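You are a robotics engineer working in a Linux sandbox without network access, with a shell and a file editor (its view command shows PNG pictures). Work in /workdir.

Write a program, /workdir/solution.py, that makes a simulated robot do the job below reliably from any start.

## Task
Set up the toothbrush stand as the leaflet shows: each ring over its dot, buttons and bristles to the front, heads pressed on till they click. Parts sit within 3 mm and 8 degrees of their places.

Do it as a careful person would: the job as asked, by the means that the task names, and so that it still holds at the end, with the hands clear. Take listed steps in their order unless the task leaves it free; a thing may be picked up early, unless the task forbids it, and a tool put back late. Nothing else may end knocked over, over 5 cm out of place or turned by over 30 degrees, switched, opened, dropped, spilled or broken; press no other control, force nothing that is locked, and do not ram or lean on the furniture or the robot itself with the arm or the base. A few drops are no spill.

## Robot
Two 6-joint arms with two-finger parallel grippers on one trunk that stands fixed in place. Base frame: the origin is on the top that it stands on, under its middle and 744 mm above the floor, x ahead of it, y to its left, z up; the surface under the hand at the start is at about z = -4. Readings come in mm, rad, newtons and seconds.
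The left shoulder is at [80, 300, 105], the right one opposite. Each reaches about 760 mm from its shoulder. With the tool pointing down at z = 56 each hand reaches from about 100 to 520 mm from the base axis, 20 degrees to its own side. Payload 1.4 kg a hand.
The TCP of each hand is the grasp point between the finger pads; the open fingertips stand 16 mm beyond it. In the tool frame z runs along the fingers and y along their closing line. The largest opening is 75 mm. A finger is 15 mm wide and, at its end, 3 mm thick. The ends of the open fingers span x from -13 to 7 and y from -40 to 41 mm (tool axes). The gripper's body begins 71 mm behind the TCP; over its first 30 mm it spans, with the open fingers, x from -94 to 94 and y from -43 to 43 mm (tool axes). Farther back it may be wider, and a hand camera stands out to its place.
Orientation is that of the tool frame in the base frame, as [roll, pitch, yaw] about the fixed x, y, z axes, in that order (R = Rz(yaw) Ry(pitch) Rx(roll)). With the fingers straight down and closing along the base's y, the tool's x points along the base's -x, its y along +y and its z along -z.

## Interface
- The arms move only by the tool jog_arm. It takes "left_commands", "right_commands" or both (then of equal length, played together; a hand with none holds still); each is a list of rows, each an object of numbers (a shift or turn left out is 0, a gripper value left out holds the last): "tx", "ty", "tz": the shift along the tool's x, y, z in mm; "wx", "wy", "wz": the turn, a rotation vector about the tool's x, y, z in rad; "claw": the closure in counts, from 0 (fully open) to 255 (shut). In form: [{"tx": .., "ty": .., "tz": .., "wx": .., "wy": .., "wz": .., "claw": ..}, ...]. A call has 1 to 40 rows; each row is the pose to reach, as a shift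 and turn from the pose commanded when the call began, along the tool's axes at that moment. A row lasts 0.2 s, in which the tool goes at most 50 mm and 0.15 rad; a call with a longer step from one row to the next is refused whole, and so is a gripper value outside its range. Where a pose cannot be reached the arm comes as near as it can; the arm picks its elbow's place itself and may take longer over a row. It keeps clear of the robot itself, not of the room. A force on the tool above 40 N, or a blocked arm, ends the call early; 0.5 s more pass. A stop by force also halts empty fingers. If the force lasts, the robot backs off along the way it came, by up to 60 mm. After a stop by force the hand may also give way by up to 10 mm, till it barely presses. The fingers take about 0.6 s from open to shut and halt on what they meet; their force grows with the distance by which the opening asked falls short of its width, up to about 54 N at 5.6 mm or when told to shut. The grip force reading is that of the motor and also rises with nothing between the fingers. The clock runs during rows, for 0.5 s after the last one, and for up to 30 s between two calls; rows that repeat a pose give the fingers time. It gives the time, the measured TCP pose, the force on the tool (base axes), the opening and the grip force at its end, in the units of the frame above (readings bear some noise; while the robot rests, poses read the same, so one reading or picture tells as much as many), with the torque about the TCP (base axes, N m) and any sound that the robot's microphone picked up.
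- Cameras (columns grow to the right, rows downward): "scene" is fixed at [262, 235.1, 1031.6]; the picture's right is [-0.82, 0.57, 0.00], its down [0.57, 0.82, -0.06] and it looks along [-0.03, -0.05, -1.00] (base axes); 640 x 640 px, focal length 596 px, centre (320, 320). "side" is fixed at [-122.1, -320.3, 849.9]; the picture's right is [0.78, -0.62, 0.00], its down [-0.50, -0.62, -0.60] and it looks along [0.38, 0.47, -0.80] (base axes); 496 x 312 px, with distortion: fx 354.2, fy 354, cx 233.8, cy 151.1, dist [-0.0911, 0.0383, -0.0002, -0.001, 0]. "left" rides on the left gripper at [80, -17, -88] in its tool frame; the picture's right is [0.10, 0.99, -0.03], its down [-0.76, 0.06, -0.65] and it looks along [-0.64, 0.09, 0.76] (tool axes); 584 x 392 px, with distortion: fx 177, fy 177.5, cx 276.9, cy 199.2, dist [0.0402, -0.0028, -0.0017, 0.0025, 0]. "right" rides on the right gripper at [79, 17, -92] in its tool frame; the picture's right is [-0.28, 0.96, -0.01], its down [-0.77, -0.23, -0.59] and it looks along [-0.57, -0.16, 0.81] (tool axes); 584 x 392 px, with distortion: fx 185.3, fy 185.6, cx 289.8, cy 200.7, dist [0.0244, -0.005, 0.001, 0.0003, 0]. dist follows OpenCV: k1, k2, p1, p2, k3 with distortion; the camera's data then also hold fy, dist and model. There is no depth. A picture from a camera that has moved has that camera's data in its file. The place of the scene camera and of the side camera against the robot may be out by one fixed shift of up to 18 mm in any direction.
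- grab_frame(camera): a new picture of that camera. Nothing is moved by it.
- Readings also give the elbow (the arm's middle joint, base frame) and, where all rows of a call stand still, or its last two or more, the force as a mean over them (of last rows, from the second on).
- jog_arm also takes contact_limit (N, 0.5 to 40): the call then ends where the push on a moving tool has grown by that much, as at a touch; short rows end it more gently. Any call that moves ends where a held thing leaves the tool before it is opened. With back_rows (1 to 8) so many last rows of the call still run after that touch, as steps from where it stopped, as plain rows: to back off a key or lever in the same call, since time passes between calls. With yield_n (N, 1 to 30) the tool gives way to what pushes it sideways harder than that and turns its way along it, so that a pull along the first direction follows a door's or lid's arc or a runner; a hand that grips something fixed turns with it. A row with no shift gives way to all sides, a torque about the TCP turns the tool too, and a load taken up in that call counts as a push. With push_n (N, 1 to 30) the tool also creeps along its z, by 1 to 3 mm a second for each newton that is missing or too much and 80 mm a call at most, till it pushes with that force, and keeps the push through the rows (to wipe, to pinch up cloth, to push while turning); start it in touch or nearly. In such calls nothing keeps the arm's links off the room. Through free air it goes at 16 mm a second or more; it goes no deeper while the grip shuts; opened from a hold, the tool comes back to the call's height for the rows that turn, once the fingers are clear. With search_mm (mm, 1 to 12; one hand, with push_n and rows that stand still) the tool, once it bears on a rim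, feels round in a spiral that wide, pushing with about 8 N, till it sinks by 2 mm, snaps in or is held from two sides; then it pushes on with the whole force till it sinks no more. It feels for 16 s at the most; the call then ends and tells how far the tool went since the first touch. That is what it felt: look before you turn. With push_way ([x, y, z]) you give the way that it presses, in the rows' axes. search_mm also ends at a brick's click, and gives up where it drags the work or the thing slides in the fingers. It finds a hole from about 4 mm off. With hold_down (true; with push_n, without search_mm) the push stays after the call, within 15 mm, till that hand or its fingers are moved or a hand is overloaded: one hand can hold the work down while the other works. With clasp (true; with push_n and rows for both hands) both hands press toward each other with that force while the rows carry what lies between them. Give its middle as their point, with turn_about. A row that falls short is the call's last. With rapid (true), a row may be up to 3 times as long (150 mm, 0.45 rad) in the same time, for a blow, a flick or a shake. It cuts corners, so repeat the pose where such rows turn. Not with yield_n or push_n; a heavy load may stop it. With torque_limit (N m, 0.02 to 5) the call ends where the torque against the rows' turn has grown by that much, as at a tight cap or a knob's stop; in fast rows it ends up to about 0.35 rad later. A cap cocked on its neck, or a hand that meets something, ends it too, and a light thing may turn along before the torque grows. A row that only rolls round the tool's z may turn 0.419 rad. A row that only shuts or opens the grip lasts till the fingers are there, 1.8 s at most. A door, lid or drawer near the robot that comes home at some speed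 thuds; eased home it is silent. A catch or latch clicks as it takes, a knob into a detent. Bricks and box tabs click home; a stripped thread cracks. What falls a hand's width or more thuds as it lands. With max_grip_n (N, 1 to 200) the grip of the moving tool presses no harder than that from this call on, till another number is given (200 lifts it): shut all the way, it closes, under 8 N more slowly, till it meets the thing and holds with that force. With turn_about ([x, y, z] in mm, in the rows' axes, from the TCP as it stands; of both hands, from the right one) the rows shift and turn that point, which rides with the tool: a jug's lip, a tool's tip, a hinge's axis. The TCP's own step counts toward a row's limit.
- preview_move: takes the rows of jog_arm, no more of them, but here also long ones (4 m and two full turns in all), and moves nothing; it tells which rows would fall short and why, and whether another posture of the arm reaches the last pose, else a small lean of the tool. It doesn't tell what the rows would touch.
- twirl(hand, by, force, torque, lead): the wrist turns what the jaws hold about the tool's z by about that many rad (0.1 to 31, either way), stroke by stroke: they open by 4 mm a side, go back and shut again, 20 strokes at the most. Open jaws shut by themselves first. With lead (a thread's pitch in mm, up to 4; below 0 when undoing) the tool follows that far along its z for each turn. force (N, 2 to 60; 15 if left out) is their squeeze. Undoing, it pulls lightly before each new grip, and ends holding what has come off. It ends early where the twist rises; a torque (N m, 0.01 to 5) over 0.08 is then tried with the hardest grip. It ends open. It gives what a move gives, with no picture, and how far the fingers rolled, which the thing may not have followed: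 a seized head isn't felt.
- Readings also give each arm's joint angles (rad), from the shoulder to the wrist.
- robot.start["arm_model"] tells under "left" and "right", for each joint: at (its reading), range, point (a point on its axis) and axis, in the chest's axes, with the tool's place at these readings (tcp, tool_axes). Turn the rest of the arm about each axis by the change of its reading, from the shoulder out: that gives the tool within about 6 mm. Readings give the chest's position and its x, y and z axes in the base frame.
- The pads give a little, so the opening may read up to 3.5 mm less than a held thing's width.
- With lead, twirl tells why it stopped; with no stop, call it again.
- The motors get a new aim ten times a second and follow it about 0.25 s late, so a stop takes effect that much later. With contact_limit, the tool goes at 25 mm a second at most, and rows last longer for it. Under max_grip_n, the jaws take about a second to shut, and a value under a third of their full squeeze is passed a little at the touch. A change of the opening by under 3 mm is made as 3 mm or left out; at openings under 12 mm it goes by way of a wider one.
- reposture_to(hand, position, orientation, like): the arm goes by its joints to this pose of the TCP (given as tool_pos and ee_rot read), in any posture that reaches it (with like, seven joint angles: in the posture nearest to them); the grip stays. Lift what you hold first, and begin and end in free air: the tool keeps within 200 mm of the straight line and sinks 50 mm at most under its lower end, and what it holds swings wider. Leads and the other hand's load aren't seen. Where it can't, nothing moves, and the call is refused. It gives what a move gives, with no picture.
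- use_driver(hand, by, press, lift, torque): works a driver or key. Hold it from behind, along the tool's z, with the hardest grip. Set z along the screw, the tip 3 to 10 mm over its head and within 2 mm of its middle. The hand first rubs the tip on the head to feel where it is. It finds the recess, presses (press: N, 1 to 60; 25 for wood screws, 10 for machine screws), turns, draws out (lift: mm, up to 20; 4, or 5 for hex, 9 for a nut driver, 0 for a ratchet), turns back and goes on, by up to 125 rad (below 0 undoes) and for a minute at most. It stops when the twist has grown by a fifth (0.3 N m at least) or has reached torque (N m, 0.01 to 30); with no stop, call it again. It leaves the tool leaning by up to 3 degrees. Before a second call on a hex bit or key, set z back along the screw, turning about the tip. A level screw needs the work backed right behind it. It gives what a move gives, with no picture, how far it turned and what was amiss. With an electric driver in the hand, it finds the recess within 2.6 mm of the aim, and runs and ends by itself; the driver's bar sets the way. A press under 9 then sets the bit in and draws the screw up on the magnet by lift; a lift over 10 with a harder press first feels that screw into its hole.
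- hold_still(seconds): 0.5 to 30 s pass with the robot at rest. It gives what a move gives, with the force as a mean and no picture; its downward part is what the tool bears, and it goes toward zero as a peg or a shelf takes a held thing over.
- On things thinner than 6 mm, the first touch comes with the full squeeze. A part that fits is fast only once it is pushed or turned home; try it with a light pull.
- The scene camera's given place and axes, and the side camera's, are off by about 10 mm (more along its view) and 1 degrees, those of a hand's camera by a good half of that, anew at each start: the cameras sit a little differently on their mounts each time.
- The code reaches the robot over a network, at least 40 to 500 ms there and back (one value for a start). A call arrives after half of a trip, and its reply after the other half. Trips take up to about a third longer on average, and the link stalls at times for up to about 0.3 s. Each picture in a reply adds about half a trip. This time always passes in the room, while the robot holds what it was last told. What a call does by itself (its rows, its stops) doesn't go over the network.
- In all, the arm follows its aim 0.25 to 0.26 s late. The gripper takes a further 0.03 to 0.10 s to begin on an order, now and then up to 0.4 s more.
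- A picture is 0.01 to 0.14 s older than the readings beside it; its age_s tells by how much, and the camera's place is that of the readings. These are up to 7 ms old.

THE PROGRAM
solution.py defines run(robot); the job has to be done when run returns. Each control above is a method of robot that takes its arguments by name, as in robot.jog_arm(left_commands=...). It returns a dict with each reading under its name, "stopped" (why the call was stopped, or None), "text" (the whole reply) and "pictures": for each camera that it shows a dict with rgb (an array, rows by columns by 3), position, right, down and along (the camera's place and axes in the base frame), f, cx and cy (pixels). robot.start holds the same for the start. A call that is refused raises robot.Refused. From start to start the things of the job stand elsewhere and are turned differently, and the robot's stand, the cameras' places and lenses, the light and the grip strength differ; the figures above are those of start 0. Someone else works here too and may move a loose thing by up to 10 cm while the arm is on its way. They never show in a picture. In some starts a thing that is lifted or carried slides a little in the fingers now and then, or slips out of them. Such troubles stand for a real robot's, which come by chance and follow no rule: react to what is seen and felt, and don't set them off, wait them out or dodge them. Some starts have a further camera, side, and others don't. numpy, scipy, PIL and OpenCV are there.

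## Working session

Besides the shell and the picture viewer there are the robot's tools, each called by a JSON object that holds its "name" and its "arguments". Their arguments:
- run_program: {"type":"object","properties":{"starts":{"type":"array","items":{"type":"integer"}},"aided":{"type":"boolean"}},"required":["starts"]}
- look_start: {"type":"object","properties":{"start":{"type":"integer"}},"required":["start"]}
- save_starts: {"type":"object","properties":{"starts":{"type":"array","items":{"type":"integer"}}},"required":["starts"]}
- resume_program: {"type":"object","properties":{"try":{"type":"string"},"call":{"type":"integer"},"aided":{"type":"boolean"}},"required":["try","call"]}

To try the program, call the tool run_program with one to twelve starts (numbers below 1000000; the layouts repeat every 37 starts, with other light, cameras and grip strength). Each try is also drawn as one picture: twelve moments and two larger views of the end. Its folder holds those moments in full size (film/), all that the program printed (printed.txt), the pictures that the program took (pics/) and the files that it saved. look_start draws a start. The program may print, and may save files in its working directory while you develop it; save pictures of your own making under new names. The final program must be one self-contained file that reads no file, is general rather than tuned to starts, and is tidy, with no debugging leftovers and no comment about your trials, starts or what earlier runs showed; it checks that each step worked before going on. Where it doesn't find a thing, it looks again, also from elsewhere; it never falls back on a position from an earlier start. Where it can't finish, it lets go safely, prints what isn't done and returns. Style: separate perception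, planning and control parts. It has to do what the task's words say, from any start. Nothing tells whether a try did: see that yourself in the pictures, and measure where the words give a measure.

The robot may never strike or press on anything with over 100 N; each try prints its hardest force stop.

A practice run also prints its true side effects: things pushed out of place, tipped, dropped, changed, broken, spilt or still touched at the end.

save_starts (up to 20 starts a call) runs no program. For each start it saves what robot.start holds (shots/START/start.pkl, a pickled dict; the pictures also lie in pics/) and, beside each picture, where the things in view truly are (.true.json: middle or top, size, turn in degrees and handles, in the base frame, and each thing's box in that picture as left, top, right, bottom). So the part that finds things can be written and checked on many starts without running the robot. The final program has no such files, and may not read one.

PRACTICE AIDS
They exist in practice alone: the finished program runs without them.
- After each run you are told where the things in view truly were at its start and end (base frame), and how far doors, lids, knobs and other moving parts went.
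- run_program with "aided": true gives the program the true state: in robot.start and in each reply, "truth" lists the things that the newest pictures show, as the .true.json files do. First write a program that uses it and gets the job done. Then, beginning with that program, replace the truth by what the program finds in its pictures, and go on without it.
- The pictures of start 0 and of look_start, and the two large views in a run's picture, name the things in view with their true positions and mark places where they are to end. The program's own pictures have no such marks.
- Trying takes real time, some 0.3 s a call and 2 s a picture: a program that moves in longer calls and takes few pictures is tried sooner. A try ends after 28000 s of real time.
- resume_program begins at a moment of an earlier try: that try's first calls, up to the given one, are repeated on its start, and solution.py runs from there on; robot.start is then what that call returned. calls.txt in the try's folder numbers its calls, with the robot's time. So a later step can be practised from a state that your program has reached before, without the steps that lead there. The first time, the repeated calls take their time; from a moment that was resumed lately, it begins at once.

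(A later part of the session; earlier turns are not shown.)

```bash
cd /workdir && cat src/60_scout.py src/65_porter.py
```

```text
# ======================================================================================
# Control: looking around
# ======================================================================================

class Scout:
    """Moves the cameras about and keeps the scene up to date."""

    LOWEST = 90.0

    def __init__(self, rig):
        self.rig = rig
        self.scene = None
        self.overview = []
        self.suspects, self.cleared, self.lost = [], [], []

    def tour(self, hand, postures):
        arm = self.rig.arm = self.rig.arms[hand]
        views = []
        for joints in postures:
            arm.follow([joints], stride=45)
            views.append(self.rig.look())
            self.rig.mask(views[-1], 12)
        arm.follow([READY], stride=45)
        return views

    def calibrate(self):
        rig = self.rig
        landmarks = calibrate_arms(self.overview, {hand: arm.calibration for hand, arm in rig.arms.items()})
        for arm in rig.arms.values():
            arm.shape = ArmShape(arm.kinematics, arm.calibration.mount)
        for view in self.overview:
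            view.doubt = 0.25
            rig.mask(view, 2)
        return landmarks

    def find_site(self):
        """Starts the scene afresh if the overview shows the stand."""
        palette = Palette(self.overview, {hand: arm.shape for hand, arm in self.rig.arms.items()})
        for view in self.overview:
            palette.balance(view)
        site = find_stand(self.overview, palette)
        if site:
            find_board(self.overview, palette, site)
            self.scene = Scene(site, palette)
            self.rig.terrain = Terrain(self.scene)

    def survey(self):
        """Looks at the whole work place from high up, calibrates the arms on it and finds the things."""
        rig = self.rig
        for spread in (1.0, 0.8, 0.6):
            for hand in HANDS:
                self.overview += self.tour(hand, (READY + spread * (TOUR - READY)) * MIRRORS[hand])
            self.calibrate()
            self.find_site()
            if self.scene:
                break
        else:
            raise Trouble("the stand is not in sight")
        for hand, arm in rig.arms.items():
            postures = SIDE_TOUR * MIRRORS[hand]
            useful = self.scene.site.inside_board(arm.calibration.tool_at(postures)[:, :3, 3]) > -150
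            self.overview += self.tour(hand, postures[useful & (rig.reach(arm).clearance(postures) > 16)])
        landmarks = self.calibrate()
        self.find_site()
        scene = self.scene
        doubtful = scene.discover(self.overview)
        motion = scene.levelling(self.overview)
        for thing in self.overview + scene.parts + doubtful:
            thing.pose = motion @ thing.pose
        for arm in rig.arms.values():
            arm.calibration.levelling = motion
        scene.refit(self.overview)
        scene.parts += filter(scene.is_new, doubtful)
        scene.map_clutter(self.overview, apply(motion, landmarks))
        rig.terrain = Terrain(scene)
        for guess in filter(rig.terrain.buries, doubtful):
            scene.forget(guess)
        debug("survey", self.overview, scene, *scene.parts)
        rig.choose_berths()

    def glance(self):
        view = self.rig.look()
        self.scene.palette.balance(view)
        self.rig.track_held()
        return view

    def look_at(self, target, size, wanted, earlier, distance=110.0):
        """A picture of a ball around a target, from near a wanted direction but not from those of earlier ones."""
        def liking(offsets):
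            directions = unit(offsets)
            repeats = sum(np.maximum(directions @ unit(view.eye - target) - 0.6, 0) for view in earlier)
            return 1.5 * abs(np.log(norm(offsets) / distance)) + 2 * (1 - directions @ wanted) + 4 * repeats

        rig, choices = self.rig, []
        for hand, arm in rig.arms.items():
            cost, joints = rig.reach(arm).viewpoint(arm.lens(), arm.true_joints, target, size, liking, self.LOWEST)
            choices.append((cost + 0.5 * (arm is not rig.arm), hand, joints))
        cost, hand, joints = min(choices, key=lambda choice: choice[0])
        if joints is None:
            raise Trouble("no camera can get a clear view")
        rig.use(hand)
        rig.travel(joints)
        return self.glance()

    def look_around(self, target, size, wanted, count, earlier=(), distance=110.0):
        views = []
        for _ in range(count):
            views.append(self.look_at(target, size, wanted, [*earlier, *views], distance))
        return views

    def close_ups(self, part, earlier=()):
        """Two pictures of a part from different sides, chosen to show which way it faces."""
        target, size, wanted = part.middle, part.shape.middle[2] + 8, UP
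        if part.kind is HANDLE:
            target, size, wanted = apply(part.pose, 95 * UP), 55, unit(part.pose[:3, 0] * [1, 1, 0] + 0.6 * UP)
        elif part.kind is HEAD:
            target, size = apply(part.pose, 50 * UP), 32
        return self.look_around(target, size, wanted, 2, earlier, 150 if part.kind is CUP else 110)

    def examine(self, part, fit, least=Scene.LIKELY):
        """Fits a part to close-ups, with more of them in doubt. A part that they do not show counts as lost."""
        views, others = [], self.scene.others(part)
        neighbours = [other for other in others if other not in self.scene.on_stand() and not other.overlaps(part)]
        for needed in (max(Scene.SURE - 0.05, least), least):
            views += self.close_ups(part, views)
            debug("examine", views, self.scene, part)
            fresh = self.scene.refine(fit(views), views, others)
            debug("   found", fresh)
            if fresh.score > needed and not any(map(fresh.overlaps, neighbours)):
                return fresh
        self.lose(part)
        raise Trouble(f"the {part} is not where it should be")

    def study(self, part, least=Scene.LIKELY):
        """Looks closely at a loose part."""
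        fresh = self.examine(part, lambda views: self.scene.settle_on_floor(part, views, self.scene.parts), least)
        shift = part.middle - fresh.middle
        part.pose = shifted(fresh.pose, 0.3 * shift * (norm(shift) < 3))

    def inspect(self, part, seat):
        """Looks closely at a part that was put in a seat."""
        part.pose = self.examine(part, lambda views: self.scene.fit_at_seat(part, seat, views)).pose

    def lose(self, part):
        self.scene.forget(part)
        self.lost.append(part)

    def suspect(self, view):
        """Notes the loose parts that a picture does not show in their places."""
        settled = self.suspects + self.cleared + self.scene.on_stand()
        self.suspects += [part for part in self.scene.out_of_place(view) if part not in settled]

    def watch(self):
        """Checks, from where the hand is, that no loose part has been moved."""
        view = self.glance()
        debug("watch", [view], self.scene)
        self.suspect(view)
        if self.suspects:
            raise Trouble(f"the {self.suspects[0]} seems to have been moved")

    def study_suspects(self):
        while self.suspects:
            self.cleared.append(self.suspects.pop())
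            if self.cleared[-1] in self.scene.parts:
                with contextlib.suppress(Trouble):
                    self.study(self.cleared[-1])

    def catch_up(self):
        """Looks after the parts that seem to have moved, and for those that were lost."""
        self.study_suspects()
        while self.lost:
            part = self.lost.pop()
            self.search((part.kind, part.colour), part.middle, 250)

    def confirm(self, guesses, least):
        """Takes the best of some guesses for parts, where close-ups bear them out; returns the weaker ones."""
        guesses = sorted(guesses, key=lambda guess: -guess.score)
        strong = [guess for guess in guesses if guess.score > least]
        for guess in itertools.islice(filter(self.scene.is_new, strong), 5):
            debug("   guess", guess)
            self.scene.parts.append(guess)
            try:
                self.study(guess, Scene.SURE)
            except Trouble:
                self.scene.forget(guess)
                self.lost = [part for part in self.lost if part is not guess]
        return guesses[len(strong):]

    def scan(self, spot, earlier):
        """Adds two pictures of a spot to some earlier ones; returns the latest, and the guesses that they allow."""
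        scene = self.scene
        views = earlier[-6:] + self.look_around(spot, 70, UP, 2, earlier[-2:], 190)
        self.suspect(views[-1])
        self.study_suspects()
        debug("search", views, scene, spot.round())
        guesses = scene.guesses(views, level_grid(spot[:2] - 150, spot[:2] + 150, 2.5, 0), self.overview)
        return views, [scene.reconsider(guess, best_views(views, guess.middle, 4), scene.parts)
                       for guess in guesses if guess.score > 0.12 and not self.rig.terrain.buries(guess)]

    def search(self, sort, near, radius):
        """Looks ever farther around a point, until no part of some sort is missing."""
        site, views, doubtful = self.scene.site, [], []
        offsets = level_grid((-960, -960), (961, 961), 160, 0).reshape(-1, 3)
        spots = near + np.array(sorted(offsets[norm(offsets) < radius], key=norm))
        spots[:, 2] = site.floor(spots) + 10
        spots = spots[site.in_work_area(spots) & (spots[:, 0] > -60) & (spots[:, 0] < 620)]
        for spot in [*spots[:1], *spots]:
            if sort not in self.scene.missing():
                return
            with contextlib.suppress(Trouble):
                views, guesses = self.scan(spot, views)
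                doubtful += self.confirm(guesses, Scene.SURE + 0.12)
        self.confirm(doubtful, Scene.LIKELY + 0.1)

    def locate_stand(self):
        """Finds out whether the stand has moved."""
        scene, site = self.scene, self.scene.site
        views = self.look_around(site.spot(40 * UP)[:3, 3], 100, UP, 4, distance=260)
        debug("stand", views, scene)
        fit = scene.fit_stand(views, site.pose[:3, 3], doubt=5)
        found = find_stand(views, scene.palette) if fit.support < 0.5 else None
        if found:
            scene.move_stand(found.pose)
            fit = scene.fit_stand(views, site.pose[:3, 3], doubt=5)
        debug("   stand", fit.support, (fit.pose @ site.pose - site.pose)[:3, 3])
        if fit.support >= 0.5:
            scene.move_stand(fit.pose @ site.pose)
        self.rig.terrain = Terrain(scene)
        self.cleared.append(site)


# ======================================================================================
# Control: moving parts
# ======================================================================================

class Porter:
    """Takes parts, carries them and sets them down."""

    NUDGES = ((0, 0), (-2.5, 0), (2.5, 0), (0, 2.3), (0, -2.3), (-4.5, 0), (4.5, 0))
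    JAM = np.array([6.0, 6.0, 4.5])
    SWINGS = np.linspace(-0.35, 0.35, 11)

    def __init__(self, rig, scout):
        self.rig, self.scout, self.scene = rig, scout, scout.scene
        self.hold = self.origin = self.lift = self.first_grip = None
        self.openings, self.shifts = [], 0

    def is_holding(self):
        return 2 < self.rig.arm.opening < self.hold.width + 5

    def take(self, part, transfer):
        """Grips a part and lifts it clear."""
        rig, arm = self.rig, self.rig.use(transfer.hand)
        self.hold, tool, tips = transfer.hold, part.pose @ transfer.grip, (0, 0, 12)
        if arm.opening > self.hold.opening + 3:
            arm.set_opening(self.hold.opening)
        rig.travel(standoff(rig.reach(arm, opening=self.hold.opening), tool))
        arm.set_opening(self.hold.opening)
        self.scout.watch()
        arm.settle(shifted(tool, 5 * UP), tips, tries=6)
        miss = arm.settle(tool, tips, 1.2, tries=2)
        debug("at grip", [self.scout.glance()], self.scene, part, miss, arm.force)
        if miss > 5:
            raise Trouble(f"the fingers do not get to the {part}")
        arm.set_opening(-1, max_grip_n=HANDLINGS[part.kind].squeeze)
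        debug("gripped", arm.opening, self.hold.width, arm.force)
        if not -8 < arm.opening - self.hold.width < 3.5:
            self.scout.lose(part)
            self.let_go()
            raise Trouble(f"the fingers missed the {part}")
        rig.held, rig.grip = part, self.hold.squared(invert(part.pose) @ arm.tool)
        self.origin, self.lift = part.pose, lift_for(part, self.scene.site)
        self.first_grip, self.openings, self.shifts = rig.grip, [arm.opening], 0
        arm.glide(shifted(arm.tool, self.lift * UP))
        debug("lifted", rig.track_held(), part, arm.opening)

    def feel_grip(self):
        """Makes sure that the part is still held. Returns whether a tapered part has slid, as the opening tells."""
        if not self.is_holding():
            raise Trouble(f"the {self.rig.held} has slipped out")
        return self.rig.held.kind.keyed and abs(self.rig.arm.opening - self.openings[-1]) > 0.5

    def check_grip(self, view, gain=0.22):
        """Whether the part has moved in the fingers, by their opening or by a fit that gains enough; notes its place."""
        rig, part, slid = self.rig, self.rig.held, self.feel_grip()
        self.openings.append(rig.arm.opening)
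        taken = replace(part, pose=view.tool @ invert(self.first_grip))
        pivot, view.doubt = apply(taken.pose, self.hold.point), 0.5
        slides = self.hold.slides(self.openings[0] - self.openings[-1])
        best = self.scene.fit_in_hand(taken, view, pivot, slides, self.SWINGS)
        moved = slid or best.support > max(self.scene.fit_in_hand(part, view, pivot).support + gain, 0.7)
        debug("in hand", [view], self.scene, best, best.support, slid, moved)
        if moved:
            self.shifts += slid or norm((best.pose - part.pose)[:3, 3]) > 6
            rig.grip = self.hold.squared(invert(best.pose) @ view.tool)
            rig.track_held()
        return moved

    def hover(self, goal, height):
        """Carries the held part to above a goal. A long part comes down from higher up, in case it has slid."""
        rig, arm = self.rig, self.rig.arm
        extras = np.linspace(SLIDE * rig.held.kind.keyed, 0, 5)
        postures = arm.calibration.joints_for(shifted(goal @ rig.grip, (height + extras)[:, None] * UP))
        good = (arm.calibration.slack(postures) > 0.03) & (rig.reach(arm).clearance(postures) > 0) | (extras == 0)
        rig.travel(postures[good.argmax()])
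        if self.feel_grip():
            self.check_grip(self.scout.glance())
        if extras[good.argmax()]:
            arm.glide(shifted(goal @ rig.grip, height * UP))

    def lower(self, goal, plunge, entry=np.zeros(3)):
        """Lowers the held part step by step. Where it is held up, the hand eases off and that height is returned."""
        arm, foot = self.rig.arm, invert(self.rig.grip)[:3, 3]
        steps = max(int(plunge / 9.5), plunge > 6) + 2
        heights = np.r_[plunge + 8, plunge + 2.5, np.linspace(plunge - 2, -0.5, steps)[plunge < 3:]]
        for step, height in enumerate(heights):
            aim = shifted(goal @ self.rig.grip, height * UP + entry * (height > plunge / 2))
            arm.glide(aim, 6, foot)
            if step == 1:
                arm.settle(aim, foot, tries=5)
            miss = apply(arm.tool, foot) - apply(aim, foot)
            debug("   lower", height, miss, arm.force)
            if norm(np.maximum(miss, [-99, -99, 0]) * [step > 0, step > 0, 1] / self.JAM) > 1:
                arm.glide(shifted(aim, miss[2] * UP), 6, foot)
                return height + miss[2]
        return 0.0

    def set_down(self, pose, lift=HOVER):
        self.hover(pose, lift)
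        if self.shifts:
            self.check_grip(self.scout.glance(), 0.05)
        self.lower(shifted(pose, -2 * bool(self.shifts) * UP), lift - HOVER)
        self.let_go()

    def sight(self, goal, view):
        """A seat as a picture from above shows it, and the direction of that view."""
        part = self.rig.held
        view.doubt, foot = 0.05, part.pose[:3, 3]
        debug("hover", [view], self.scene, part, self.rig.arm.opening)
        fit = self.scene.fit_stand([view], foot, part)
        if fit.support < 0.4 and self.scene.site not in self.scout.cleared:
            raise Trouble("the stand seems to have been moved")
        shift, ray = (apply(fit.pose, foot) - foot) * (fit.support >= 0.4), unit(foot - view.eye)
        debug("   target", fit.support, fit.seen, shift, shift @ ray)
        return shifted(goal, shift - 0.5 * (shift @ ray) * ray), heading(ray)

    def insert(self, aim, push):
        """Whether the held part goes down to where it is aimed at; a head is then pressed until it clicks."""
        part, arm = self.rig.held, self.rig.arm
        handling, loose = HANDLINGS[part.kind], SNAP_TRAVEL * (part.kind is HEAD)
        aim, front = shifted(aim, loose * UP), self.scene.site.pose[:3, 0]
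        if self.lower(aim, handling.plunge - loose, handling.entry * front) > handling.catch:
            return False
        debug("down", [self.scout.glance()], self.scene, part)
        return part.kind is not HEAD or arm.press_down(aim @ self.rig.grip, push)

    def seat(self, goal):
        """Puts the held part in its seat. Where that fails, it is lifted and tried again a little aside."""
        rig, part = self.rig, self.rig.held
        height, nudges = HANDLINGS[part.kind].plunge + HOVER, list(self.NUDGES)
        self.hover(goal, height)
        view = self.scout.glance()
        self.check_grip(view)
        goal, direction = self.sight(goal, view)
        for count in range(len(nudges)):
            if self.shifts > {HEAD: 0, HANDLE: 1}.get(part.kind, 3) or self.openings[0] - self.openings[-1] > 4:
                raise Trouble(f"the {part} has slid in the fingers")
            if self.insert(shifted(goal, rot_z(direction) @ np.r_[nudges[0], 0]), min(36 + 2 * count, 45)):
                return self.let_go()
            debug("jam", [self.scout.glance()], self.scene, part)
            rig.arm.glide(shifted(goal @ rig.grip, height * UP))
            if not self.check_grip(self.scout.glance(), -0.1 if part.kind is CUP else 0.22) or count:
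                nudges.pop(0)
        raise Trouble(f"the {part} does not go down")

    def let_go(self):
        """Opens the fingers and draws the hand back."""
        rig, arm = self.rig, self.rig.arm
        rig.track_held()
        rig.held = None
        arm.set_opening(self.hold.opening)
        self.draw_back()

    def draw_back(self):
        arm, reach = self.rig.arm, self.rig.reach(self.rig.arm)
        if reach.clearance(arm.true_joints[None])[0] < 16:
            arm.glide(arm.calibration.tool_at(standoff(reach, arm.tool)))

    def put_back(self):
        """Returns the held part to where it was taken, or stands it on open floor if it has moved in the fingers."""
        rig, reach = self.rig, self.rig.reach(self.rig.arm)
        if reach.clearance(rig.arm.true_joints[None])[0] < 4:
            rig.arm.glide(shifted(rig.arm.tool, HANDLINGS[rig.held.kind].plunge * UP))
        stance = free_stance(rig.held, rig.grip, replace(reach, load=None)) if self.shifts else None
        if stance is None:
            self.set_down(self.origin, self.lift)
        else:
            self.set_down(stance)

    def abandon(self):
        """Lowers the held part where it is, as far as there is room, and lets go."""
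        arm = self.rig.arm
        poses = shifted(arm.tool, -np.arange(0, 300, 3)[:, None] * UP)
        free = np.logical_and.accumulate(self.rig.reach(arm).clearance(arm.calibration.joints_for(poses[1:])) > 0)
        with contextlib.suppress(Trouble):
            arm.glide(poses[free.sum()])
        with contextlib.suppress(Trouble):
            self.let_go()
```

```bash
cd /workdir && cat src/50_arm.py src/70_job.py; cat dev/lib.py
```

```text
# ======================================================================================
# Control: the arms
# ======================================================================================

class Arm:
    """Moves one soft arm. Tool poses that go in and out are true ones, not those of the motors."""

    ROWS_PER_CALL = 40
    STIFFNESS = np.array([100.0, 100.0, 100.0, 10.0, 10.0, 10.0])
    USUAL_DRAG = 1e-3 * np.array([[6, 9, 12, 11, 10, 8], [-6, -10, -13, -14, -10, -8]])

    def __init__(self, robot, hand):
        self.robot, self.hand = robot, hand
        self.kinematics = Kinematics(robot.start, hand)
        self.reading = robot.start
        self.command, self.anchored = self.joints, False
        self.first_picture = robot.start["pictures"].get(hand) or self.picture()
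        self.calibration = ArmCalibration(self.kinematics, invert(self.read_pose) @ View(hand, self.first_picture).pose)
        self.shape = ArmShape(self.kinematics, self.calibration.mount)
        self.drag = self.USUAL_DRAG

    @property
    def read_pose(self):
        rotation = Rotation.from_euler("xyz", self.reading[self.hand + "_ee_rot"]).as_matrix()
        return make_pose(rotation, self.reading[self.hand + "_tool_pos"])

    @property
    def joints(self):
        return self.kinematics.solve(self.read_pose)

    @property
    def true_joints(self):
        return self.calibration.true_joints(Posture(self.joints, self.command - self.joints))

    @property
    def tool(self):
        return self.calibration.tool_at(self.true_joints)

    @property
    def opening(self):
        return self.reading[self.hand + "_gripper_width"]

    @property
    def force(self):
        return np.array(self.reading[self.hand + "_wrist_force"])

    def picture(self):
        return self.robot.grab_frame(camera=self.hand)["pictures"][self.hand]

    def clouds(self, joints=None):
        """The arm as convex clouds of points, in its present posture or another."""
        joints = self.true_joints if joints is None else joints
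        pieces = self.shape.whole(joints, self.calibration.tool_at(joints), self.opening)
        return [apply(pose, hull.rim) for hull, pose in pieces]

    def lens(self):
        """What the camera can see past the fingers, in the tool's frame."""
        view = View(self.hand, self.first_picture)
        view.pose = self.calibration.mount
        view.block([apply(pose, hull.rim) for hull, pose in self.shape.hand(np.eye(4), self.opening)], 3)
        return view

    def anchor(self, commands=()):
        """Makes the commanded pose known, by asking outright for one of some motor postures or the present one."""
        self.command, self.anchored = self.joints, False
        for command in [*commands, self.joints]:
            pose = self.kinematics.pose(command)
            with contextlib.suppress(self.robot.Refused):
                self.reading = self.robot.reposture_to(
                    hand=self.hand, position=pose[:3, 3].tolist(), like=self.reading[self.hand + "_joint angles"],
                    orientation=Rotation.from_matrix(pose[:3, :3]).as_euler("xyz").tolist())
                self.command, self.anchored = command, True
                return

    def rows_for(self, commands, opening=None):
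        steps = invert(self.kinematics.pose(self.command)) @ self.kinematics.pose(commands)
        claw = {} if opening is None else {"claw": float(np.clip((76 - opening) / 0.3, 0, 255))}
        return {self.hand + "_commands": [dict(zip(("tx", "ty", "tz", "wx", "wy", "wz"), row), **claw)
                                          for row in np.hstack([steps[:, :3, 3], rot_log(steps[:, :3, :3])]).tolist()]}

    def accepts(self, postures):
        """Whether the robot would let the arm into some postures, coming from above."""
        commands = self.calibration.motor_joints(np.array(postures))
        stops = [self.command, np.r_[self.command[0], READY[1:]], np.r_[commands[0, 0], READY[1:]], commands[0]]
        way = np.vstack([np.linspace(first, last, 12)[1:] for first, last in itertools.pairwise(stops)])
        try:
            reply = self.robot.preview_move(**self.rows_for(np.vstack([way, commands])))
        except self.robot.Refused:
            return False
        short = re.search(r"fall short: row ([\d, ]+)", reply["text"])
        return not short or int(short[1].split(",")[-1]) <= len(way)

    def play(self, commands, opening=None, **options):
        """Sends motor postures, one a row."""
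        for first in range(0, len(commands), self.ROWS_PER_CALL):
            way = np.array([self.command, *commands[first:first + self.ROWS_PER_CALL]])
            try:
                self.reading = self.robot.jog_arm(**self.rows_for(way[1:], opening), **options)
            except self.robot.Refused as refusal:
                raise Trouble(f"a move of the {self.hand} arm was refused: {refusal}") from None
            self.command = way[-1]
            reasons = [text for key, text in self.reading.items() if text and (key == "stopped" or "out of reach" in key)]
            if reasons:
                reached = norm((way - self.joints) * Reach.LEVERS).argmin()
                self.anchor(way[max(reached - 1, 0)::-1][:2])
                raise Trouble(f"the {self.hand} arm was stopped: {reasons[0]}")

    def rows_between(self, first, last, stride):
        """Postures from one to another, so spaced that the tool goes one stride in each row."""
        poses = self.kinematics.pose(np.linspace(first, last, 9))
        steps = invert(poses[:-1]) @ poses[1:]
        length = 8 * np.maximum(norm(steps[:, :3, 3]), 330 * norm(rot_log(steps[:, :3, :3]))).max()
        return list(np.linspace(first, last, int(max(length, 250 * abs(last - first).max()) / stride) + 2)[1:])

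    def command_for(self, target, motion):
        """The motor command that brings the true joints to a target against their friction."""
        share = np.clip(0.5 + motion / 0.003, 0, 1)
        pull = share * self.drag[0] + (1 - share) * self.drag[1]
        return 2 * target - self.calibration.true_joints(Posture(target, pull)) + pull

    def follow(self, waypoints, stride=35.0, pause=0):
        """Moves through true joint postures, and learns the joints' friction from where it ends."""
        here, command, rows = self.true_joints, self.command, []
        for target in waypoints:
            motion, here = target - here, target
            rows += [command] * pause * bool(rows) + self.rows_between(command, self.command_for(target, motion), stride)
            command = rows[-1]
        self.play(rows + [command] * 3)
        surprise = np.clip(self.command - self.joints - self.drag, -0.012, 0.012) * [motion > 0.004, motion < -0.004]
        self.drag = self.USUAL_DRAG * np.clip((self.drag + 0.4 * surprise) / self.USUAL_DRAG, 0.25, 1.7)

    def settle(self, tool, point=(0, 0, 0), tolerance=0.8, tries=7):
        """Nudges the tool until a point that rides with it is where the tool pose asks; returns the miss."""
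        for left in range(tries, -1, -1):
            miss = norm((apply(self.tool, point) - apply(tool, point)) * [1, 1, 0.7])
            turn = norm(rot_log(self.tool[:3, :3].T @ tool[:3, :3]))
            if not left or max(miss, 50 * turn) < tolerance or miss > 5 and left < tries - 1:
                return miss
            self.glide(tool)
            tolerance *= 1.15

    def glide(self, tool, stride=12.0, point=(0, 0, 0)):
        """Moves to a tool pose so that a point that rides with the tool goes straight."""
        rider = make_pose(position=point)
        here, there = self.tool @ rider, tool @ rider
        length = max(norm(there[:3, 3] - here[:3, 3]), 150 * norm(rot_log(here[:3, :3].T @ there[:3, :3])))
        poses = blend(here, there, np.linspace(0, 1, int(length / 12) + 2)[1:]) @ invert(rider)
        waypoints = self.calibration.joints_for(poses)
        if self.calibration.slack(waypoints).min() < 0:
            raise Trouble(f"a straight move is out of the {self.hand} arm's reach")
        self.follow(waypoints, stride)

    def set_opening(self, opening, **options):
        try:
            self.play([self.command] * 3, opening, **options)
        except Trouble:
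            self.anchor()
            self.play([self.command] * 3, opening, **options)

    def press_down(self, tool, most):
        """Bears down harder and harder over a tool pose until something clicks or gives way, then eases off.

        Returns whether the click came.
        """
        trim, push, clicked, easing = np.zeros(6), 3.0, False, False
        while push > -3:
            points, axes, flange = self.kinematics.frames(self.true_joints)
            torques = 1e-3 * max(push, 0) * np.cross(axes, flange[:3, 3] - points) @ UP
            bent = self.true_joints + 0.7 * self.calibration.sag * torques
            height = self.calibration.tool_at(bent)[2, 3] - tool[2, 3]
            error = self.calibration.joints_for(shifted(tool, height * UP)) - bent
            if not np.isfinite(error).all():
                raise Trouble(f"the {self.hand} arm cannot press here")
            trim += 0.6 * error
            self.play([self.joints + error + trim - torques / self.STIFFNESS] * 2)
            clicked |= any(sound in str(self.reading.get("heard")) for sound in ("snap", "click"))
            easing |= clicked or push >= most or height < -1.5 * SNAP_TRAVEL
            debug("   press", push, self.force, self.calibration.tool_at(self.true_joints + 0.7 * self.calibration.sag * torques)[:3, 3] - tool[:3, 3], clicked)
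            push += -4 if easing else 3
        return clicked


class Rig:
    """Both arms. One works at a time, while the other waits folded over its own foot."""

    NARROW, ARM_GAP = 14.0, 112.0

    def __init__(self, robot):
        self.arms = {hand: Arm(robot, hand) for hand in HANDS}
        self.arm = self.arms["left"]
        self.berths = {hand: READY for hand in HANDS}
        self.terrain = None
        self.held, self.grip = None, None

    def other(self, arm):
        return self.arms[HANDS[arm.hand == "left"]]

    def unfold(self):
        """Lifts the hands from where they start, and folds the arms."""
        for arm in self.arms.values():
            position = arm.tool[:3, 3]
            outward = unit((position - arm.kinematics.base) * [1, 1, 0])
            tipped = turned_about(position, 0.55 * np.cross(outward, UP)) @ arm.tool
            arm.glide(shifted(tipped, (255 - position[2]) * UP), stride=20)
            arm.anchor()
            arm.set_opening(self.NARROW)
            arm.follow([np.r_[arm.true_joints[0], READY[1:]], READY], stride=45)

    def look(self):
        arm = self.arm
        view = View(arm.hand, arm.picture())
        joints = arm.kinematics.solve(view.pose @ invert(arm.calibration.stated_mount))
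        view.posture, view.opening = Posture(joints, arm.command - joints), arm.opening
        view.pose = arm.calibration.tool_at(arm.calibration.true_joints(view.posture)) @ arm.calibration.mount
        self.mask(view, 2)
        return view

    def mask(self, view, margin):
        """Marks where the robot shows in a picture."""
        arm = self.arms[view.name]
        view.tool = view.pose @ invert(arm.calibration.mount)
        own = arm.shape.hand(view.tool, view.opening) + arm.shape.limbs(arm.calibration.true_joints(view.posture))
        view.block([apply(pose, hull.rim) for hull, pose in own] + self.other(arm).clouds(), margin)

    def reach(self, arm, without=None, opening=None):
        """What an arm can do among the known things, with what it holds, while the other arm is in its berth."""
        parts = [part for part in self.terrain.scene.parts if part not in (without, self.held)]
        load = None
        if self.held not in (None, without) and arm is self.arm:
            load = unapply(self.grip, self.held.shape.rims().reshape(-1, 3))
        other, padding = self.other(arm), circle(self.ARM_GAP, self.ARM_GAP, around(8))[:, None]
        clouds = [np.vstack(cloud + padding) for cloud in other.clouds(self.berths[other.hand])]
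        return Reach(arm.calibration, arm.shape, self.terrain.with_things(parts, clouds), opening or arm.opening, load)

    def track_held(self):
        if self.held:
            self.held.pose = self.arm.tool @ invert(self.grip)

    def travel(self, joints):
        arm = self.arm
        arm.follow(self.reach(arm).path(arm.true_joints, joints), 25 if self.held else 38, pause=1)
        if not arm.anchored:
            arm.anchor()

    def choose_berths(self):
        """Turns each folded arm aside, as far as no wall is near."""
        for hand, arm in self.arms.items():
            postures = np.linspace(ASIDE, READY, 5) * MIRRORS[hand]
            self.berths[hand] = postures[np.minimum(self.reach(arm).clearance(postures), 22).argmax()]
            self.arm = arm
            self.park()

    def park(self):
        berth = self.berths[self.arm.hand]
        if abs(self.arm.true_joints - berth).max() > 0.05:
            self.travel(berth)

    def use(self, hand):
        if hand != self.arm.hand:
            self.park()
            self.arm = self.arms[hand]
            self.arm.anchor([self.arm.command])
        return self.arm


# ======================================================================================
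# Control: the job
# ======================================================================================

class Job:
    """Brings the parts to their places, step by step."""

    ROUNDS, TRIES_A_ROUND = 3, 4

    def __init__(self, rig, scout):
        self.rig, self.scout, self.scene = rig, scout, scout.scene
        self.porter = Porter(rig, scout)
        self.places = leaflet_places(self.scene.site, self.scene.parts)
        self.shunned = []

    def plan(self, part, place, accepts=None):
        reaches = {hand: self.rig.reach(arm, part) for hand, arm in self.rig.arms.items()}
        return plan_transfer(part, self.scene.site.spot(place.spot), reaches, accepts, self.shunned)

    def loose_parts(self, place):
        seated = [other.occupant(self.scene) for other in self.places]
        return [part for part in self.scene.parts if place.takes(part) and part not in seated]

    def choose(self, place):
        """The loose part that is the easiest to bring to a place."""
        if not self.loose_parts(place):
            self.scout.search((place.kind, place.colour), self.scene.site.pose[:3, 3], 800)
        if not self.loose_parts(place):
            place.tries += self.TRIES_A_ROUND
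            raise Trouble("the part is not in sight")
        return min(self.loose_parts(place), key=lambda part: getattr(self.plan(part, place), "cost", np.inf))

    def verify(self, place, part):
        """Whether a part is down and upright in its place and, if it can still be turned, faces the front."""
        seat = self.scene.site.spot(place.spot)
        self.scout.inspect(part, seat)
        error = invert(seat) @ part.pose
        turn = heading(error[:3, 0]) * part.kind.keyed
        debug("verify", str(place), error[:3, 3], np.degrees(turn))
        if error[2, 3] > 4 or part.kind is not HEAD and (norm(error[:3, 3]) > 6 or error[2, 2] < np.cos(0.1)):
            return False
        part.pose = seat @ make_pose(rot_z(turn))
        return part.kind is not HANDLE or abs(turn) < np.radians(4 if place.tries < 6 else 6.5)

    def advance(self, place):
        """Checks what is in a place, or brings a part one move nearer to being right there."""
        part = place.occupant(self.scene)
        if part is None:
            part = self.choose(place)
            self.scout.study(part)
        elif self.verify(place, part):
            place.done, self.scout.cleared = True, []
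            return
        transfer = self.plan(part, place, lambda hand, postures: self.rig.use(hand).accepts(postures))
        if transfer is None:
            place.tries += 1
            raise Trouble("the part cannot be gripped where it is")
        debug("plan", str(place), transfer.hand, transfer.cost, transfer.to_seat)
        self.porter.take(part, transfer)
        if transfer.to_seat:
            self.porter.seat(transfer.goal)
        else:
            self.porter.set_down(transfer.goal)

    def recover(self, place):
        """Frees the hand after a step went wrong, and finds out what has changed."""
        self.rig.track_held()
        part, porter = self.rig.held, self.porter
        if part is None:
            porter.draw_back()
        elif not porter.is_holding():
            if part is not place.occupant(self.scene):
                self.scout.lose(part)
            porter.let_go()
        elif norm(part.pose[:3, 3] - self.scene.site.spot(place.spot)[:3, 3]) < HANDLINGS[part.kind].catch:
            porter.let_go()
        else:
            porter.put_back()
            self.scout.locate_stand()
        self.scout.catch_up()

    def attempt(self, place):
        """Tries to advance a place, and to recover where that goes wrong."""
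        place.tries += 1
        for step in (self.advance, self.recover, self.recover, self.recover):
            try:
                return step(place)
            except Trouble as trouble:
                print(f"{place}: {trouble}")
                self.shunned.append(self.rig.arm.tool)
        if self.rig.held:
            self.porter.abandon()

    def work(self):
        for kind, rounds in itertools.product(STEPS, range(1, self.ROUNDS + 1)):
            for place in self.places:
                while (place.kind is kind and not place.done and place.tries < rounds * self.TRIES_A_ROUND
                       and all(other.done for other in place.below)):
                    self.attempt(place)

    def review(self):
        """Looks at the whole stand once more; the topmost parts that do not show count as not done."""
        views = self.scout.look_around(self.scene.site.spot(130 * UP)[:3, 3], 110, UP, 3, distance=240)
        debug("review", views, self.scene)
        amiss = [part for view in views for part in self.scene.out_of_place(view)]
        for place in self.places:
            if place.kind in (COVER, CUP) and place.occupant(self.scene) in amiss:
                debug("amiss", str(place))
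                place.done = False

    def finish(self):
        """Does the job, and returns the places that are not done."""
        self.work()
        with contextlib.suppress(Trouble):
            self.review()
        self.work()
        return [place for place in self.places if not place.done]


def run(robot):
    rig = Rig(robot)
    scout = Scout(rig)
    try:
        rig.unfold()
        scout.survey()
    except Trouble as trouble:
        print(f"Nothing is done: {trouble}.")
        return
    left_over = Job(rig, scout).finish()
    with contextlib.suppress(Trouble):
        rig.park()
    print("Not done: " + ", ".join(map(str, left_over)) + "." if left_over else "The toothbrush stand is set up.")
"dev: loads all src parts into one namespace"
import glob,sys,os
sys.path.insert(0,'/workdir/dev')
from common import *
np.set_printoptions(precision=2,suppress=True,linewidth=170)
def debug(*a,**k): print(*a)
for _f in sorted(glob.glob(os.environ.get('SRC','/workdir/src')+'/*.py')): exec(compile(open(_f).read(),_f,'exec'))
View.colours=lambda self,p:self.sample(self.rgb.astype(np.float32),p); View.doubt=.6
def rd(r,h): return make_pose(Rotation.from_euler('xyz',r[h+'_ee_rot']).as_matrix(),r[h+'_tool_pos'])
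def oldviews(run):
    s=load(int(run.split('start')[1])); cal={}
    for h in HANDS: cal[h]=ArmCalibration(Kinematics(s,h),invert(rd(s,h))@View(h,s['pictures'][h]).pose)
    V=[]
    for e in runpics(run):
        if e['cam'] not in HANDS: continue
        v=View(e['cam'],e['pic']); k=cal[v.name].kinematics; q=k.solve(v.pose@invert(cal[v.name].stated_mount))
        v.posture=Posture(q,k.solve(e['cmd'])-q); v.width=e['state'][v.name+'_gripper_width']; V.append(v)
    for h in HANDS:
        m=np.percentile([v.rgb.mean(2) for v in V if v.name==h],60,axis=0)<85
        for v in V:
            if v.name==h: v.blocked=m
    return V,cal
from scipy.optimize import least_squares
def calviews(run):
    V,cal=oldviews(run); P,vals,X=pickle.load(open(f'/workdir/dev/cal_{run}.pkl','rb'))
    for v,p in zip(V,P): v.pose=p; v.blocked=ndimage.binary_dilation(v.blocked,iterations=4)
    for h in HANDS: cal[h].values=vals[h]
    return V,cal,X
def dimfit(model,x0,views,reaches=(6,4,3,2,1.5,1.5,1.2),sig=None):
    "model(dict,view)->points,tangents,visible"
    names=list(x0); x=np.array([x0[n] for n in names],float); xs=x.copy(); sg=np.array([(sig or {}).get(n,30) for n in names])
    for reach in reaches:
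        ob=[]
        for v in views:
            p,t,vis=model(dict(zip(names,x)),v); e,a,w=find_edges(v,p,t,reach); ob.append((v,e,a,np.sqrt(w*vis)))
        f=lambda x:np.concatenate([(((v.project(model(dict(zip(names,x)),v)[0])-e)*a).sum(1)*w)[w>0] for v,e,a,w in ob]+[np.repeat((x-xs)/sg/10,100)])
        r=least_squares(f,x,loss='cauchy',f_scale=reach/4,max_nfev=10); x=r.x
    print('med',np.median(abs(r.fun[:-100*len(x)])),len(r.fun)-100*len(x),{n:round(float(a),2) for n,a in zip(names,x)})
    return dict(zip(names,x))
def overlay(v,pts,size=500,pad=8,extra=()):
    u=v.project(pts); ok=((u>0)&(u<v.size)).all(1); u0=u[ok] if ok.any() else np.array([[0,0],v.size])
    c=(u0.min(0)+u0.max(0))/2; h=(u0.max(0)-u0.min(0)).max()/2+pad; s=size/(2*h)*(-1 if v.name in HANDS else 1)
    M=np.array([[s,0,size/2-s*c[0]],[0,s,size/2-s*c[1]]]); im=cv2.warpAffine(v.rgb,M,(size,size),flags=cv2.INTER_CUBIC)
    for uu,col in [(u,(0,255,0))]+[(v.project(e),(255,0,0)) for e in extra]:
        for p in uu*s+M[:,2]: cv2.circle(im,(int(p[0]*8),int(p[1]*8)),7,col,-1,cv2.LINE_AA,3)
    return im
def sideview(v,base,w,z0,z1,res=0.25,grid=10,axis=UP):
    base=np.array(base,float); t=unit(np.cross(base-v.eye,axis)); x,z=np.meshgrid(np.arange(-w,w,res),np.arange(z1,z0,-res))
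    im=np.clip(v.colours(v.project(base+x[...,None]*t+z[...,None]*axis)),0,255).astype(np.uint8)
    for zz in np.arange(np.ceil(z0/grid)*grid,z1,grid):
        r=min(int(round((z1-zz)/res)),len(im)-1); im[r,::4]=(0,255,0); cv2.putText(im,str(int(zz)),(0,r),0,0.35,(0,255,0),1)
    for xx in np.arange(np.ceil(-w/grid)*grid,w,grid): im[::4,int(round((xx+w)/res))]=(0,255,0)
    return im
def tool_rot(az,pitch,roll=0.): return rot_z(az)@rot_y(np.pi-pitch)@rot_z(roll)
def tpose(A,p,pitch,daz=0,roll=0,az=None):
    p=np.array(p,float); return make_pose(tool_rot(heading(p-A.kinematics.base)+daz if az is None else az,pitch,roll),p)
def jgo(A,T,**k):
    q=A.calibration.joints_for(T); assert A.kinematics.slack(q)>0.02,(q,T[:3,3]); A.follow([q],**k)
def devarms(robot,run):
    vals=pickle.load(open(f'/workdir/dev/cal_{run}.pkl','rb'))[1]; AA=[Arm(robot,h) for h in HANDS]
    for A in AA:
        A.calibration.values=vals[A.hand]; p=A.tool[:3,3]
        jgo(A,tpose(A,p+[-5,0,60],0.3),dwell=0); jgo(A,tpose(A,p+[-40,0,140],0.6)); A.anchor()
    return AA
def tr(A,name,near):
    c=[t for t in A.reading['truth'] if t['name'].endswith(name)]
    t=min(c,key=lambda t:norm(np.array(t['centre'])-near)); return t
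def trs(A,name,near):
    try: t=tr(A,name,near); return f"{name} {t['centre']} yaw {t['yaw']} tilt {t['tilt']} z {t['foot_top_z']}"
    except Exception: return name+' ?'
def extra(A): return {k:v for k,v in A.reading.items() if not k.startswith(('left_','right_','chest','left joints','right joints')) and k not in('text','t','truth','pictures','stopped')}
class Wrap:
    def __init__(s,robot,start): s._r=robot; s.start=start
    def __getattr__(s,k): return getattr(s._r,k)
def resumearms(robot,run):
    vals=pickle.load(open(f'/workdir/dev/cal_{run}.pkl','rb'))[1]; W=Wrap(robot,load(int(run.split('start')[1]))); AA=[Arm(W,h) for h in HANDS]
    for A in AA: A.calibration.values=vals[A.hand]; A.rest(); A.anchor()
    return AA
def drawhulls(im,v,pieces,col,s=2):
    for hull,P in pieces:
        p=apply(P,hull.rim); p=p[unapply(v.pose,p)[:,2]>8]
        if len(p)>2: cv2.polylines(im,[cv2.convexHull(((v.project(p)+.5)*s).astype(np.int32))],True,col,1)
def loadsurvey(run):
    s,out=pickle.load(open(f'/workdir/runs/{run}/survey.pkl','rb')); cal={};sh={};V=[];F=[];tru={}
    for h in HANDS: cal[h]=ArmCalibration(Kinematics(s,h),invert(rd(s,h))@View(h,s['pictures'][h]).pose); sh[h]=ArmShape(cal[h].kinematics,cal[h].stated_mount)
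    for e in out:
        v=View(e['name'],e['pic']); v.truth=e['truth']
        if v.name not in HANDS: F.append(v); continue
        c=cal[v.name]; o=HANDS[1-HANDS.index(v.name)]; q=c.kinematics.solve(v.pose@invert(c.stated_mount)); v.posture=Posture(q,e['command']-q); v.opening=e['opening']; v.other=e['other']
        pcs=sh[v.name].whole(q,c.kinematics.pose(q),e['opening']); qo=e['other'][0]
        v.blocked=ndimage.binary_dilation(v.outline_mask([apply(P,h.rim) for h,P in pcs[:7]+pcs[10:]+sh[o].whole(qo,cal[o].kinematics.pose(qo),e['other'][2])]),iterations=12); V.append(v)
    return s,V,F,cal,sh
SURV=['011_start3','011_start13']+[f'012_start{i}' for i in (1,2,4,5,9,12,19,20,21,23,24,30)]
def survey(run):
    s,V,F,cal,sh=loadsurvey(run); f=f'/workdir/dev/cache/{run}.pkl'
    if not os.path.exists(f):
        X=calibrate_arms(V,cal); pickle.dump(([v.pose for v in V],{h:cal[h].values for h in HANDS},X),open(f,'wb'))
    P,vals,X=pickle.load(open(f,'rb'))
    for h in HANDS: cal[h].values=vals[h]
    for v,p in zip(V,P):
        v.pose=p; v.doubt=.25; c=cal[v.name]; o=HANDS[1-HANDS.index(v.name)]; v.tool=p@invert(c.mount); pcs=sh[v.name].whole(c.true_joints(v.posture),v.tool,v.opening); qo=cal[o].true_joints(Posture(v.other[0],np.zeros(6)))
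        v.blocked=ndimage.binary_dilation(v.outline_mask([apply(P,h.rim) for h,P in pcs[:7]+pcs[10:]+sh[o].whole(qo,cal[o].tool_at(qo),v.other[2])]),iterations=2)
    T={}
    for v in V+F:
        for t in v.truth: T[(t['name'],round(t['centre'][0]/8),round(t['centre'][1]/8))]=t
    return s,V,F,cal,X,list(T.values())

KN={'handle':HANDLE,'ring':RING,'head':HEAD,'cover':COVER,'cup':CUP}
def tparts(T):
    out=[]
    for t in T:
        k=KN.get(t['name'].split()[-1])
        if k and not any(o[1]['name']==t['name'] and norm(np.array(o[1]['centre'])-t['centre'])<10 for o in out): out.append((k,t))
    return out
def nearviews(V,p,n=8):
    return sorted([v for v in V if v.shows(v.project(p),8) and unapply(v.pose,p)[2]>30],key=lambda v:v.pixel_size(p))[:n]
def showfit(shape,P,v,size=300,pad=8):
    return overlay(v,apply(P,shape.outline(unapply(P,v.eye))[0]),size,pad)
def psurvey(run):
    s,V,F,cal,X,T=survey(run); sh={h:ArmShape(cal[h].kinematics,cal[h].mount) for h in HANDS}; pal=Palette(V,sh)
    for v in V: pal.balance(v)
    return V,cal,sh,pal,X,T
def untint(t): 
    g=t[...,2]*10; return np.clip(np.exp(np.stack([g+t[...,0],g,g+t[...,1]],-1))*190,0,255).astype(np.uint8)
def pscene(run):
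    V,cal,sh,pal,X,T=psurvey(run); site=find_stand(V,pal); find_board(V,pal,site); S=Scene(site,pal); f=f'/workdir/dev/cache/{run}_parts.pkl'
    if not os.path.exists(f):
        D=S.discover(V)
        for d in D:
            if S.is_new(d): print('doubt',d,d.middle,d.score); S.parts.append(d)
        pickle.dump([(p.kind.name,p.colour,p.pose,p.score) for p in S.parts],open(f,'wb'))
    S.parts=[Part(KN[n],c,part_shape(KN[n],site.scale),P,sc) for n,c,P,sc in pickle.load(open(f,'rb'))]; S.map_clutter(V,X)
    return V,cal,sh,S,T

def _kind(n): return KN[n]
Kind.__reduce__=lambda s:(_kind,(s.name,))
```

```bash
cd /workdir && grep -n "class Site" -A62 src/24_find.py && grep -n "^def find_board" -A48 src/24_find.py; cat dev/ed.py
```

```text
60:class Site:
61-    """The stand, the board under it, and the gap from that to the board of the next work place on its left.
62-
63-    The stand's x points to its front, its y to the robot's right.
64-    """
65-
66-    BOARD_THICKNESS, BOARD_BORDER = 9.0, 8.0
67-
68-    def __init__(self, pose, scale, dot_colours):
69-        self.pose, self.scale, self.dot_colours = pose, scale, dot_colours
70-        self.shape = stand_shape(scale)
71-        self.board_pose, self.board_edges, self.gap = pose, (np.inf, np.inf, np.inf), 0.0
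72-
73-    def spot(self, point):
74-        return self.pose @ make_pose(position=self.scale * np.array(point))
75-
76-    def inside_board(self, points):
77-        """How far points lie inside the board's front, left and right edge."""
78-        front, right, _ = np.moveaxis(unapply(self.board_pose, points), -1, 0)
79-        return np.min([edge - out for edge, out in zip(self.board_edges, (front, -right, right))], 0)
80-
81-    def floor(self, points):
82-        """The height of what a thing would rest on at some points: the table, a board or the stand's plate."""
83-        off_board = np.maximum(self.inside_board(points), self.next_door(points)) < 0
84-        rise = np.select([self.under_stand(points), off_board], [PLATE_TOP, -self.BOARD_THICKNESS])
85-        return self.board_pose[2, 3] + self.scale * rise
86-
87-    def height_of(self, part):
88-        """How far a part floats over the floor."""
89-        points = apply(part.pose, part.shape.creases[:, 0])
90-        return points[:, 2].min() - self.floor(points).min()
91-
92-    def under_stand(self, points):
93-        return (abs(unapply(self.pose, points)[..., :2]) < self.scale * np.add(PLATE_CORNER, PLATE[0][0] - 3)).all(-1)
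94-
95-    def looks_like(self, colour, points):
96-        """Which points lie where the stand itself has a colour."""
97-        if colour in self.dot_colours:
98-            return norm((points - self.spot(DOTS[self.dot_colours.index(colour)])[:3, 3])[..., :2]) < DOT_RADIUS
99-        return self.under_stand(points) & (colour == "white")
100-
101-    def far_off(self, points):
102-        return (self.inside_board(points) < -240) | (unapply(self.board_pose, points)[..., 0] < -380)
103-
104-    def walled(self, points):
105-        """At which points walls may stand: far off the board, save on the left, where the table goes on."""
106-        front, right, _ = np.moveaxis(unapply(self.board_pose, points), -1, 0)
107-        return self.far_off(points) & ((right > -self.board_edges[1]) | (front < -380))
108-
109-    def next_door(self, points):
110-        """How far points lie inside the board of the next work place."""
111-        front, right, _ = np.moveaxis(unapply(self.board_pose, points), -1, 0)
112-        return np.minimum(-right - self.board_edges[1] - self.gap, self.board_edges[0] + 15 - front)
113-
114-    def in_work_area(self, points):
115-        return ~self.far_off(points) & (self.next_door(points) < 15)
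116-
117-    def unknown_heights(self, points):
118-        """How high things may stand outside the work area: next door they are low at the edge and tall at the back."""
119-        depth, behind = self.next_door(points), -190 - unapply(self.board_pose, points)[..., 0]
120-        next_door = np.minimum(2.2 * depth, 125) + 3 * np.maximum(behind, 0)
121-        return np.select([depth > 0, self.far_off(points)], [next_door, 130], -np.inf)
122-
161:def find_board(views, palette, site):
162-    """Finds the light border of the board around the stand, the dark board next to it, and the floor's colours."""
163-    distances, edges, insides, outsides = np.arange(0, 300, 1.5), [], [], []
164-    for direction, start, widths in (((1, 0, 0), 58, (-250, 250)), ((0, -1, 0), 200, (-200, 40)),
165-                                     ((0, 1, 0), 200, (-40, 200))):
166-        lines = ((start + distances)[:, None, None] * np.array(direction)
167-                 + np.linspace(*widths, 60)[:, None] * np.cross(UP, direction))
168-        profile = np.median(common_tints(views, apply(site.pose, site.scale * lines))[0], 1)
169-        rise = (profile[4:] - profile[:-4]) @ [0, -1, 10]
170-        border = np.argmax(rise > min(0.25, 0.6 * rise.max())) + 3
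171-        edges.append(site.scale * (start + distances[border] + site.BOARD_BORDER))
172-        insides.append(profile[max(border - 40, 0):border - 2])
173-        outsides.append(profile[border + 12:border + 28])
174-        if direction[1] < 0:
175-            site.gap = site.scale * (distances[22 + rise[border + 20:border + 80].argmin()] - 2 * site.BOARD_BORDER)
176-    site.board_edges = tuple(edges)
177-    palette.colours.update(board=np.median(np.vstack(insides), 0), table=np.median(np.vstack(outsides), 0))
178-
179-
180-def resting_pose(part, rotation, spot):
181-    """The pose in which a part, so turned, has its middle over a spot of the floor."""
182-    lowest = (part.shape.creases[:, 0] @ rotation[2]).min()
183-    return make_pose(rotation, spot - np.r_[(rotation @ part.shape.middle)[:2], lowest])
184-
185-
186-def lying_turn(kind, direction, roll=0.0):
187-    return rot_z(direction) @ rot_y(np.pi / 2 - kind.taper) @ rot_z(roll)
188-
189-
190-def colour_contrast(part, views, palette, others=(), shifts=np.zeros((1, 3)), band=0.0):
191-    """How much more of a part's colour lies just inside its outline than outside, for some shifts of it."""
192-    total, weight = np.zeros(len(shifts)), 1e-6
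193-    for view in views:
194-        points, outward = part.shape.outline(unapply(part.pose, view.eye), marks=False)
195-        every = slice(None, None, len(points) // 40 + 1)
196-        points, outward = apply(part.pose, points[every]), outward[every] @ part.pose[:3, :3].T
197-        seen, pixel = open_to_view(view, points, others), view.pixel_size(part.middle)
198-        if seen.sum() > 5:
199-            step = outward[seen] * max(band, 1.6 * pixel, 1.4, 0.13 * part.kind.radius)
200-            pixels = view.project(np.vstack([points[seen] - step, points[seen] + step]) + shifts[:, None])
201-            contrast = palette.contrast(part.colour, *np.hsplit(view.sample(view.tints, pixels), 2))
202-            one_sided = norm(contrast @ (outward[seen] - outward[seen].mean(0))) / seen.sum()
203-            worth = seen.mean() * min(1.0, 1.2 / pixel) ** 2
204-            total, weight = total + worth * (contrast.mean(1) - 0.7 * one_sided), weight + worth
205-    return total / max(weight, 0.3)
206-
207-
208-def align_by_colour(part, spot, lying, views, palette, others):
209-    """The best resting pose of a part near a spot."""
def sub(p,*pairs):
    p=p if p[0]=='/' else __import__('glob').glob('/workdir/src/'+p+'*')[0]; s=open(p).read()
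    for a,b in zip(pairs[::2],pairs[1::2]):
        assert s.count(a)>=1,(p,a); s=s.replace(a,b)
    open(p,'w').write(s)
def block(p,a,b,new):
    "replaces from the text a up to (not including) the text b"
    p=__import__('glob').glob('/workdir/src/'+p+'*')[0]; s=open(p).read(); i=s.index(a); j=s.index(b,i+1) if b else len(s); open(p,'w').write(s[:i]+new+s[j:])
```

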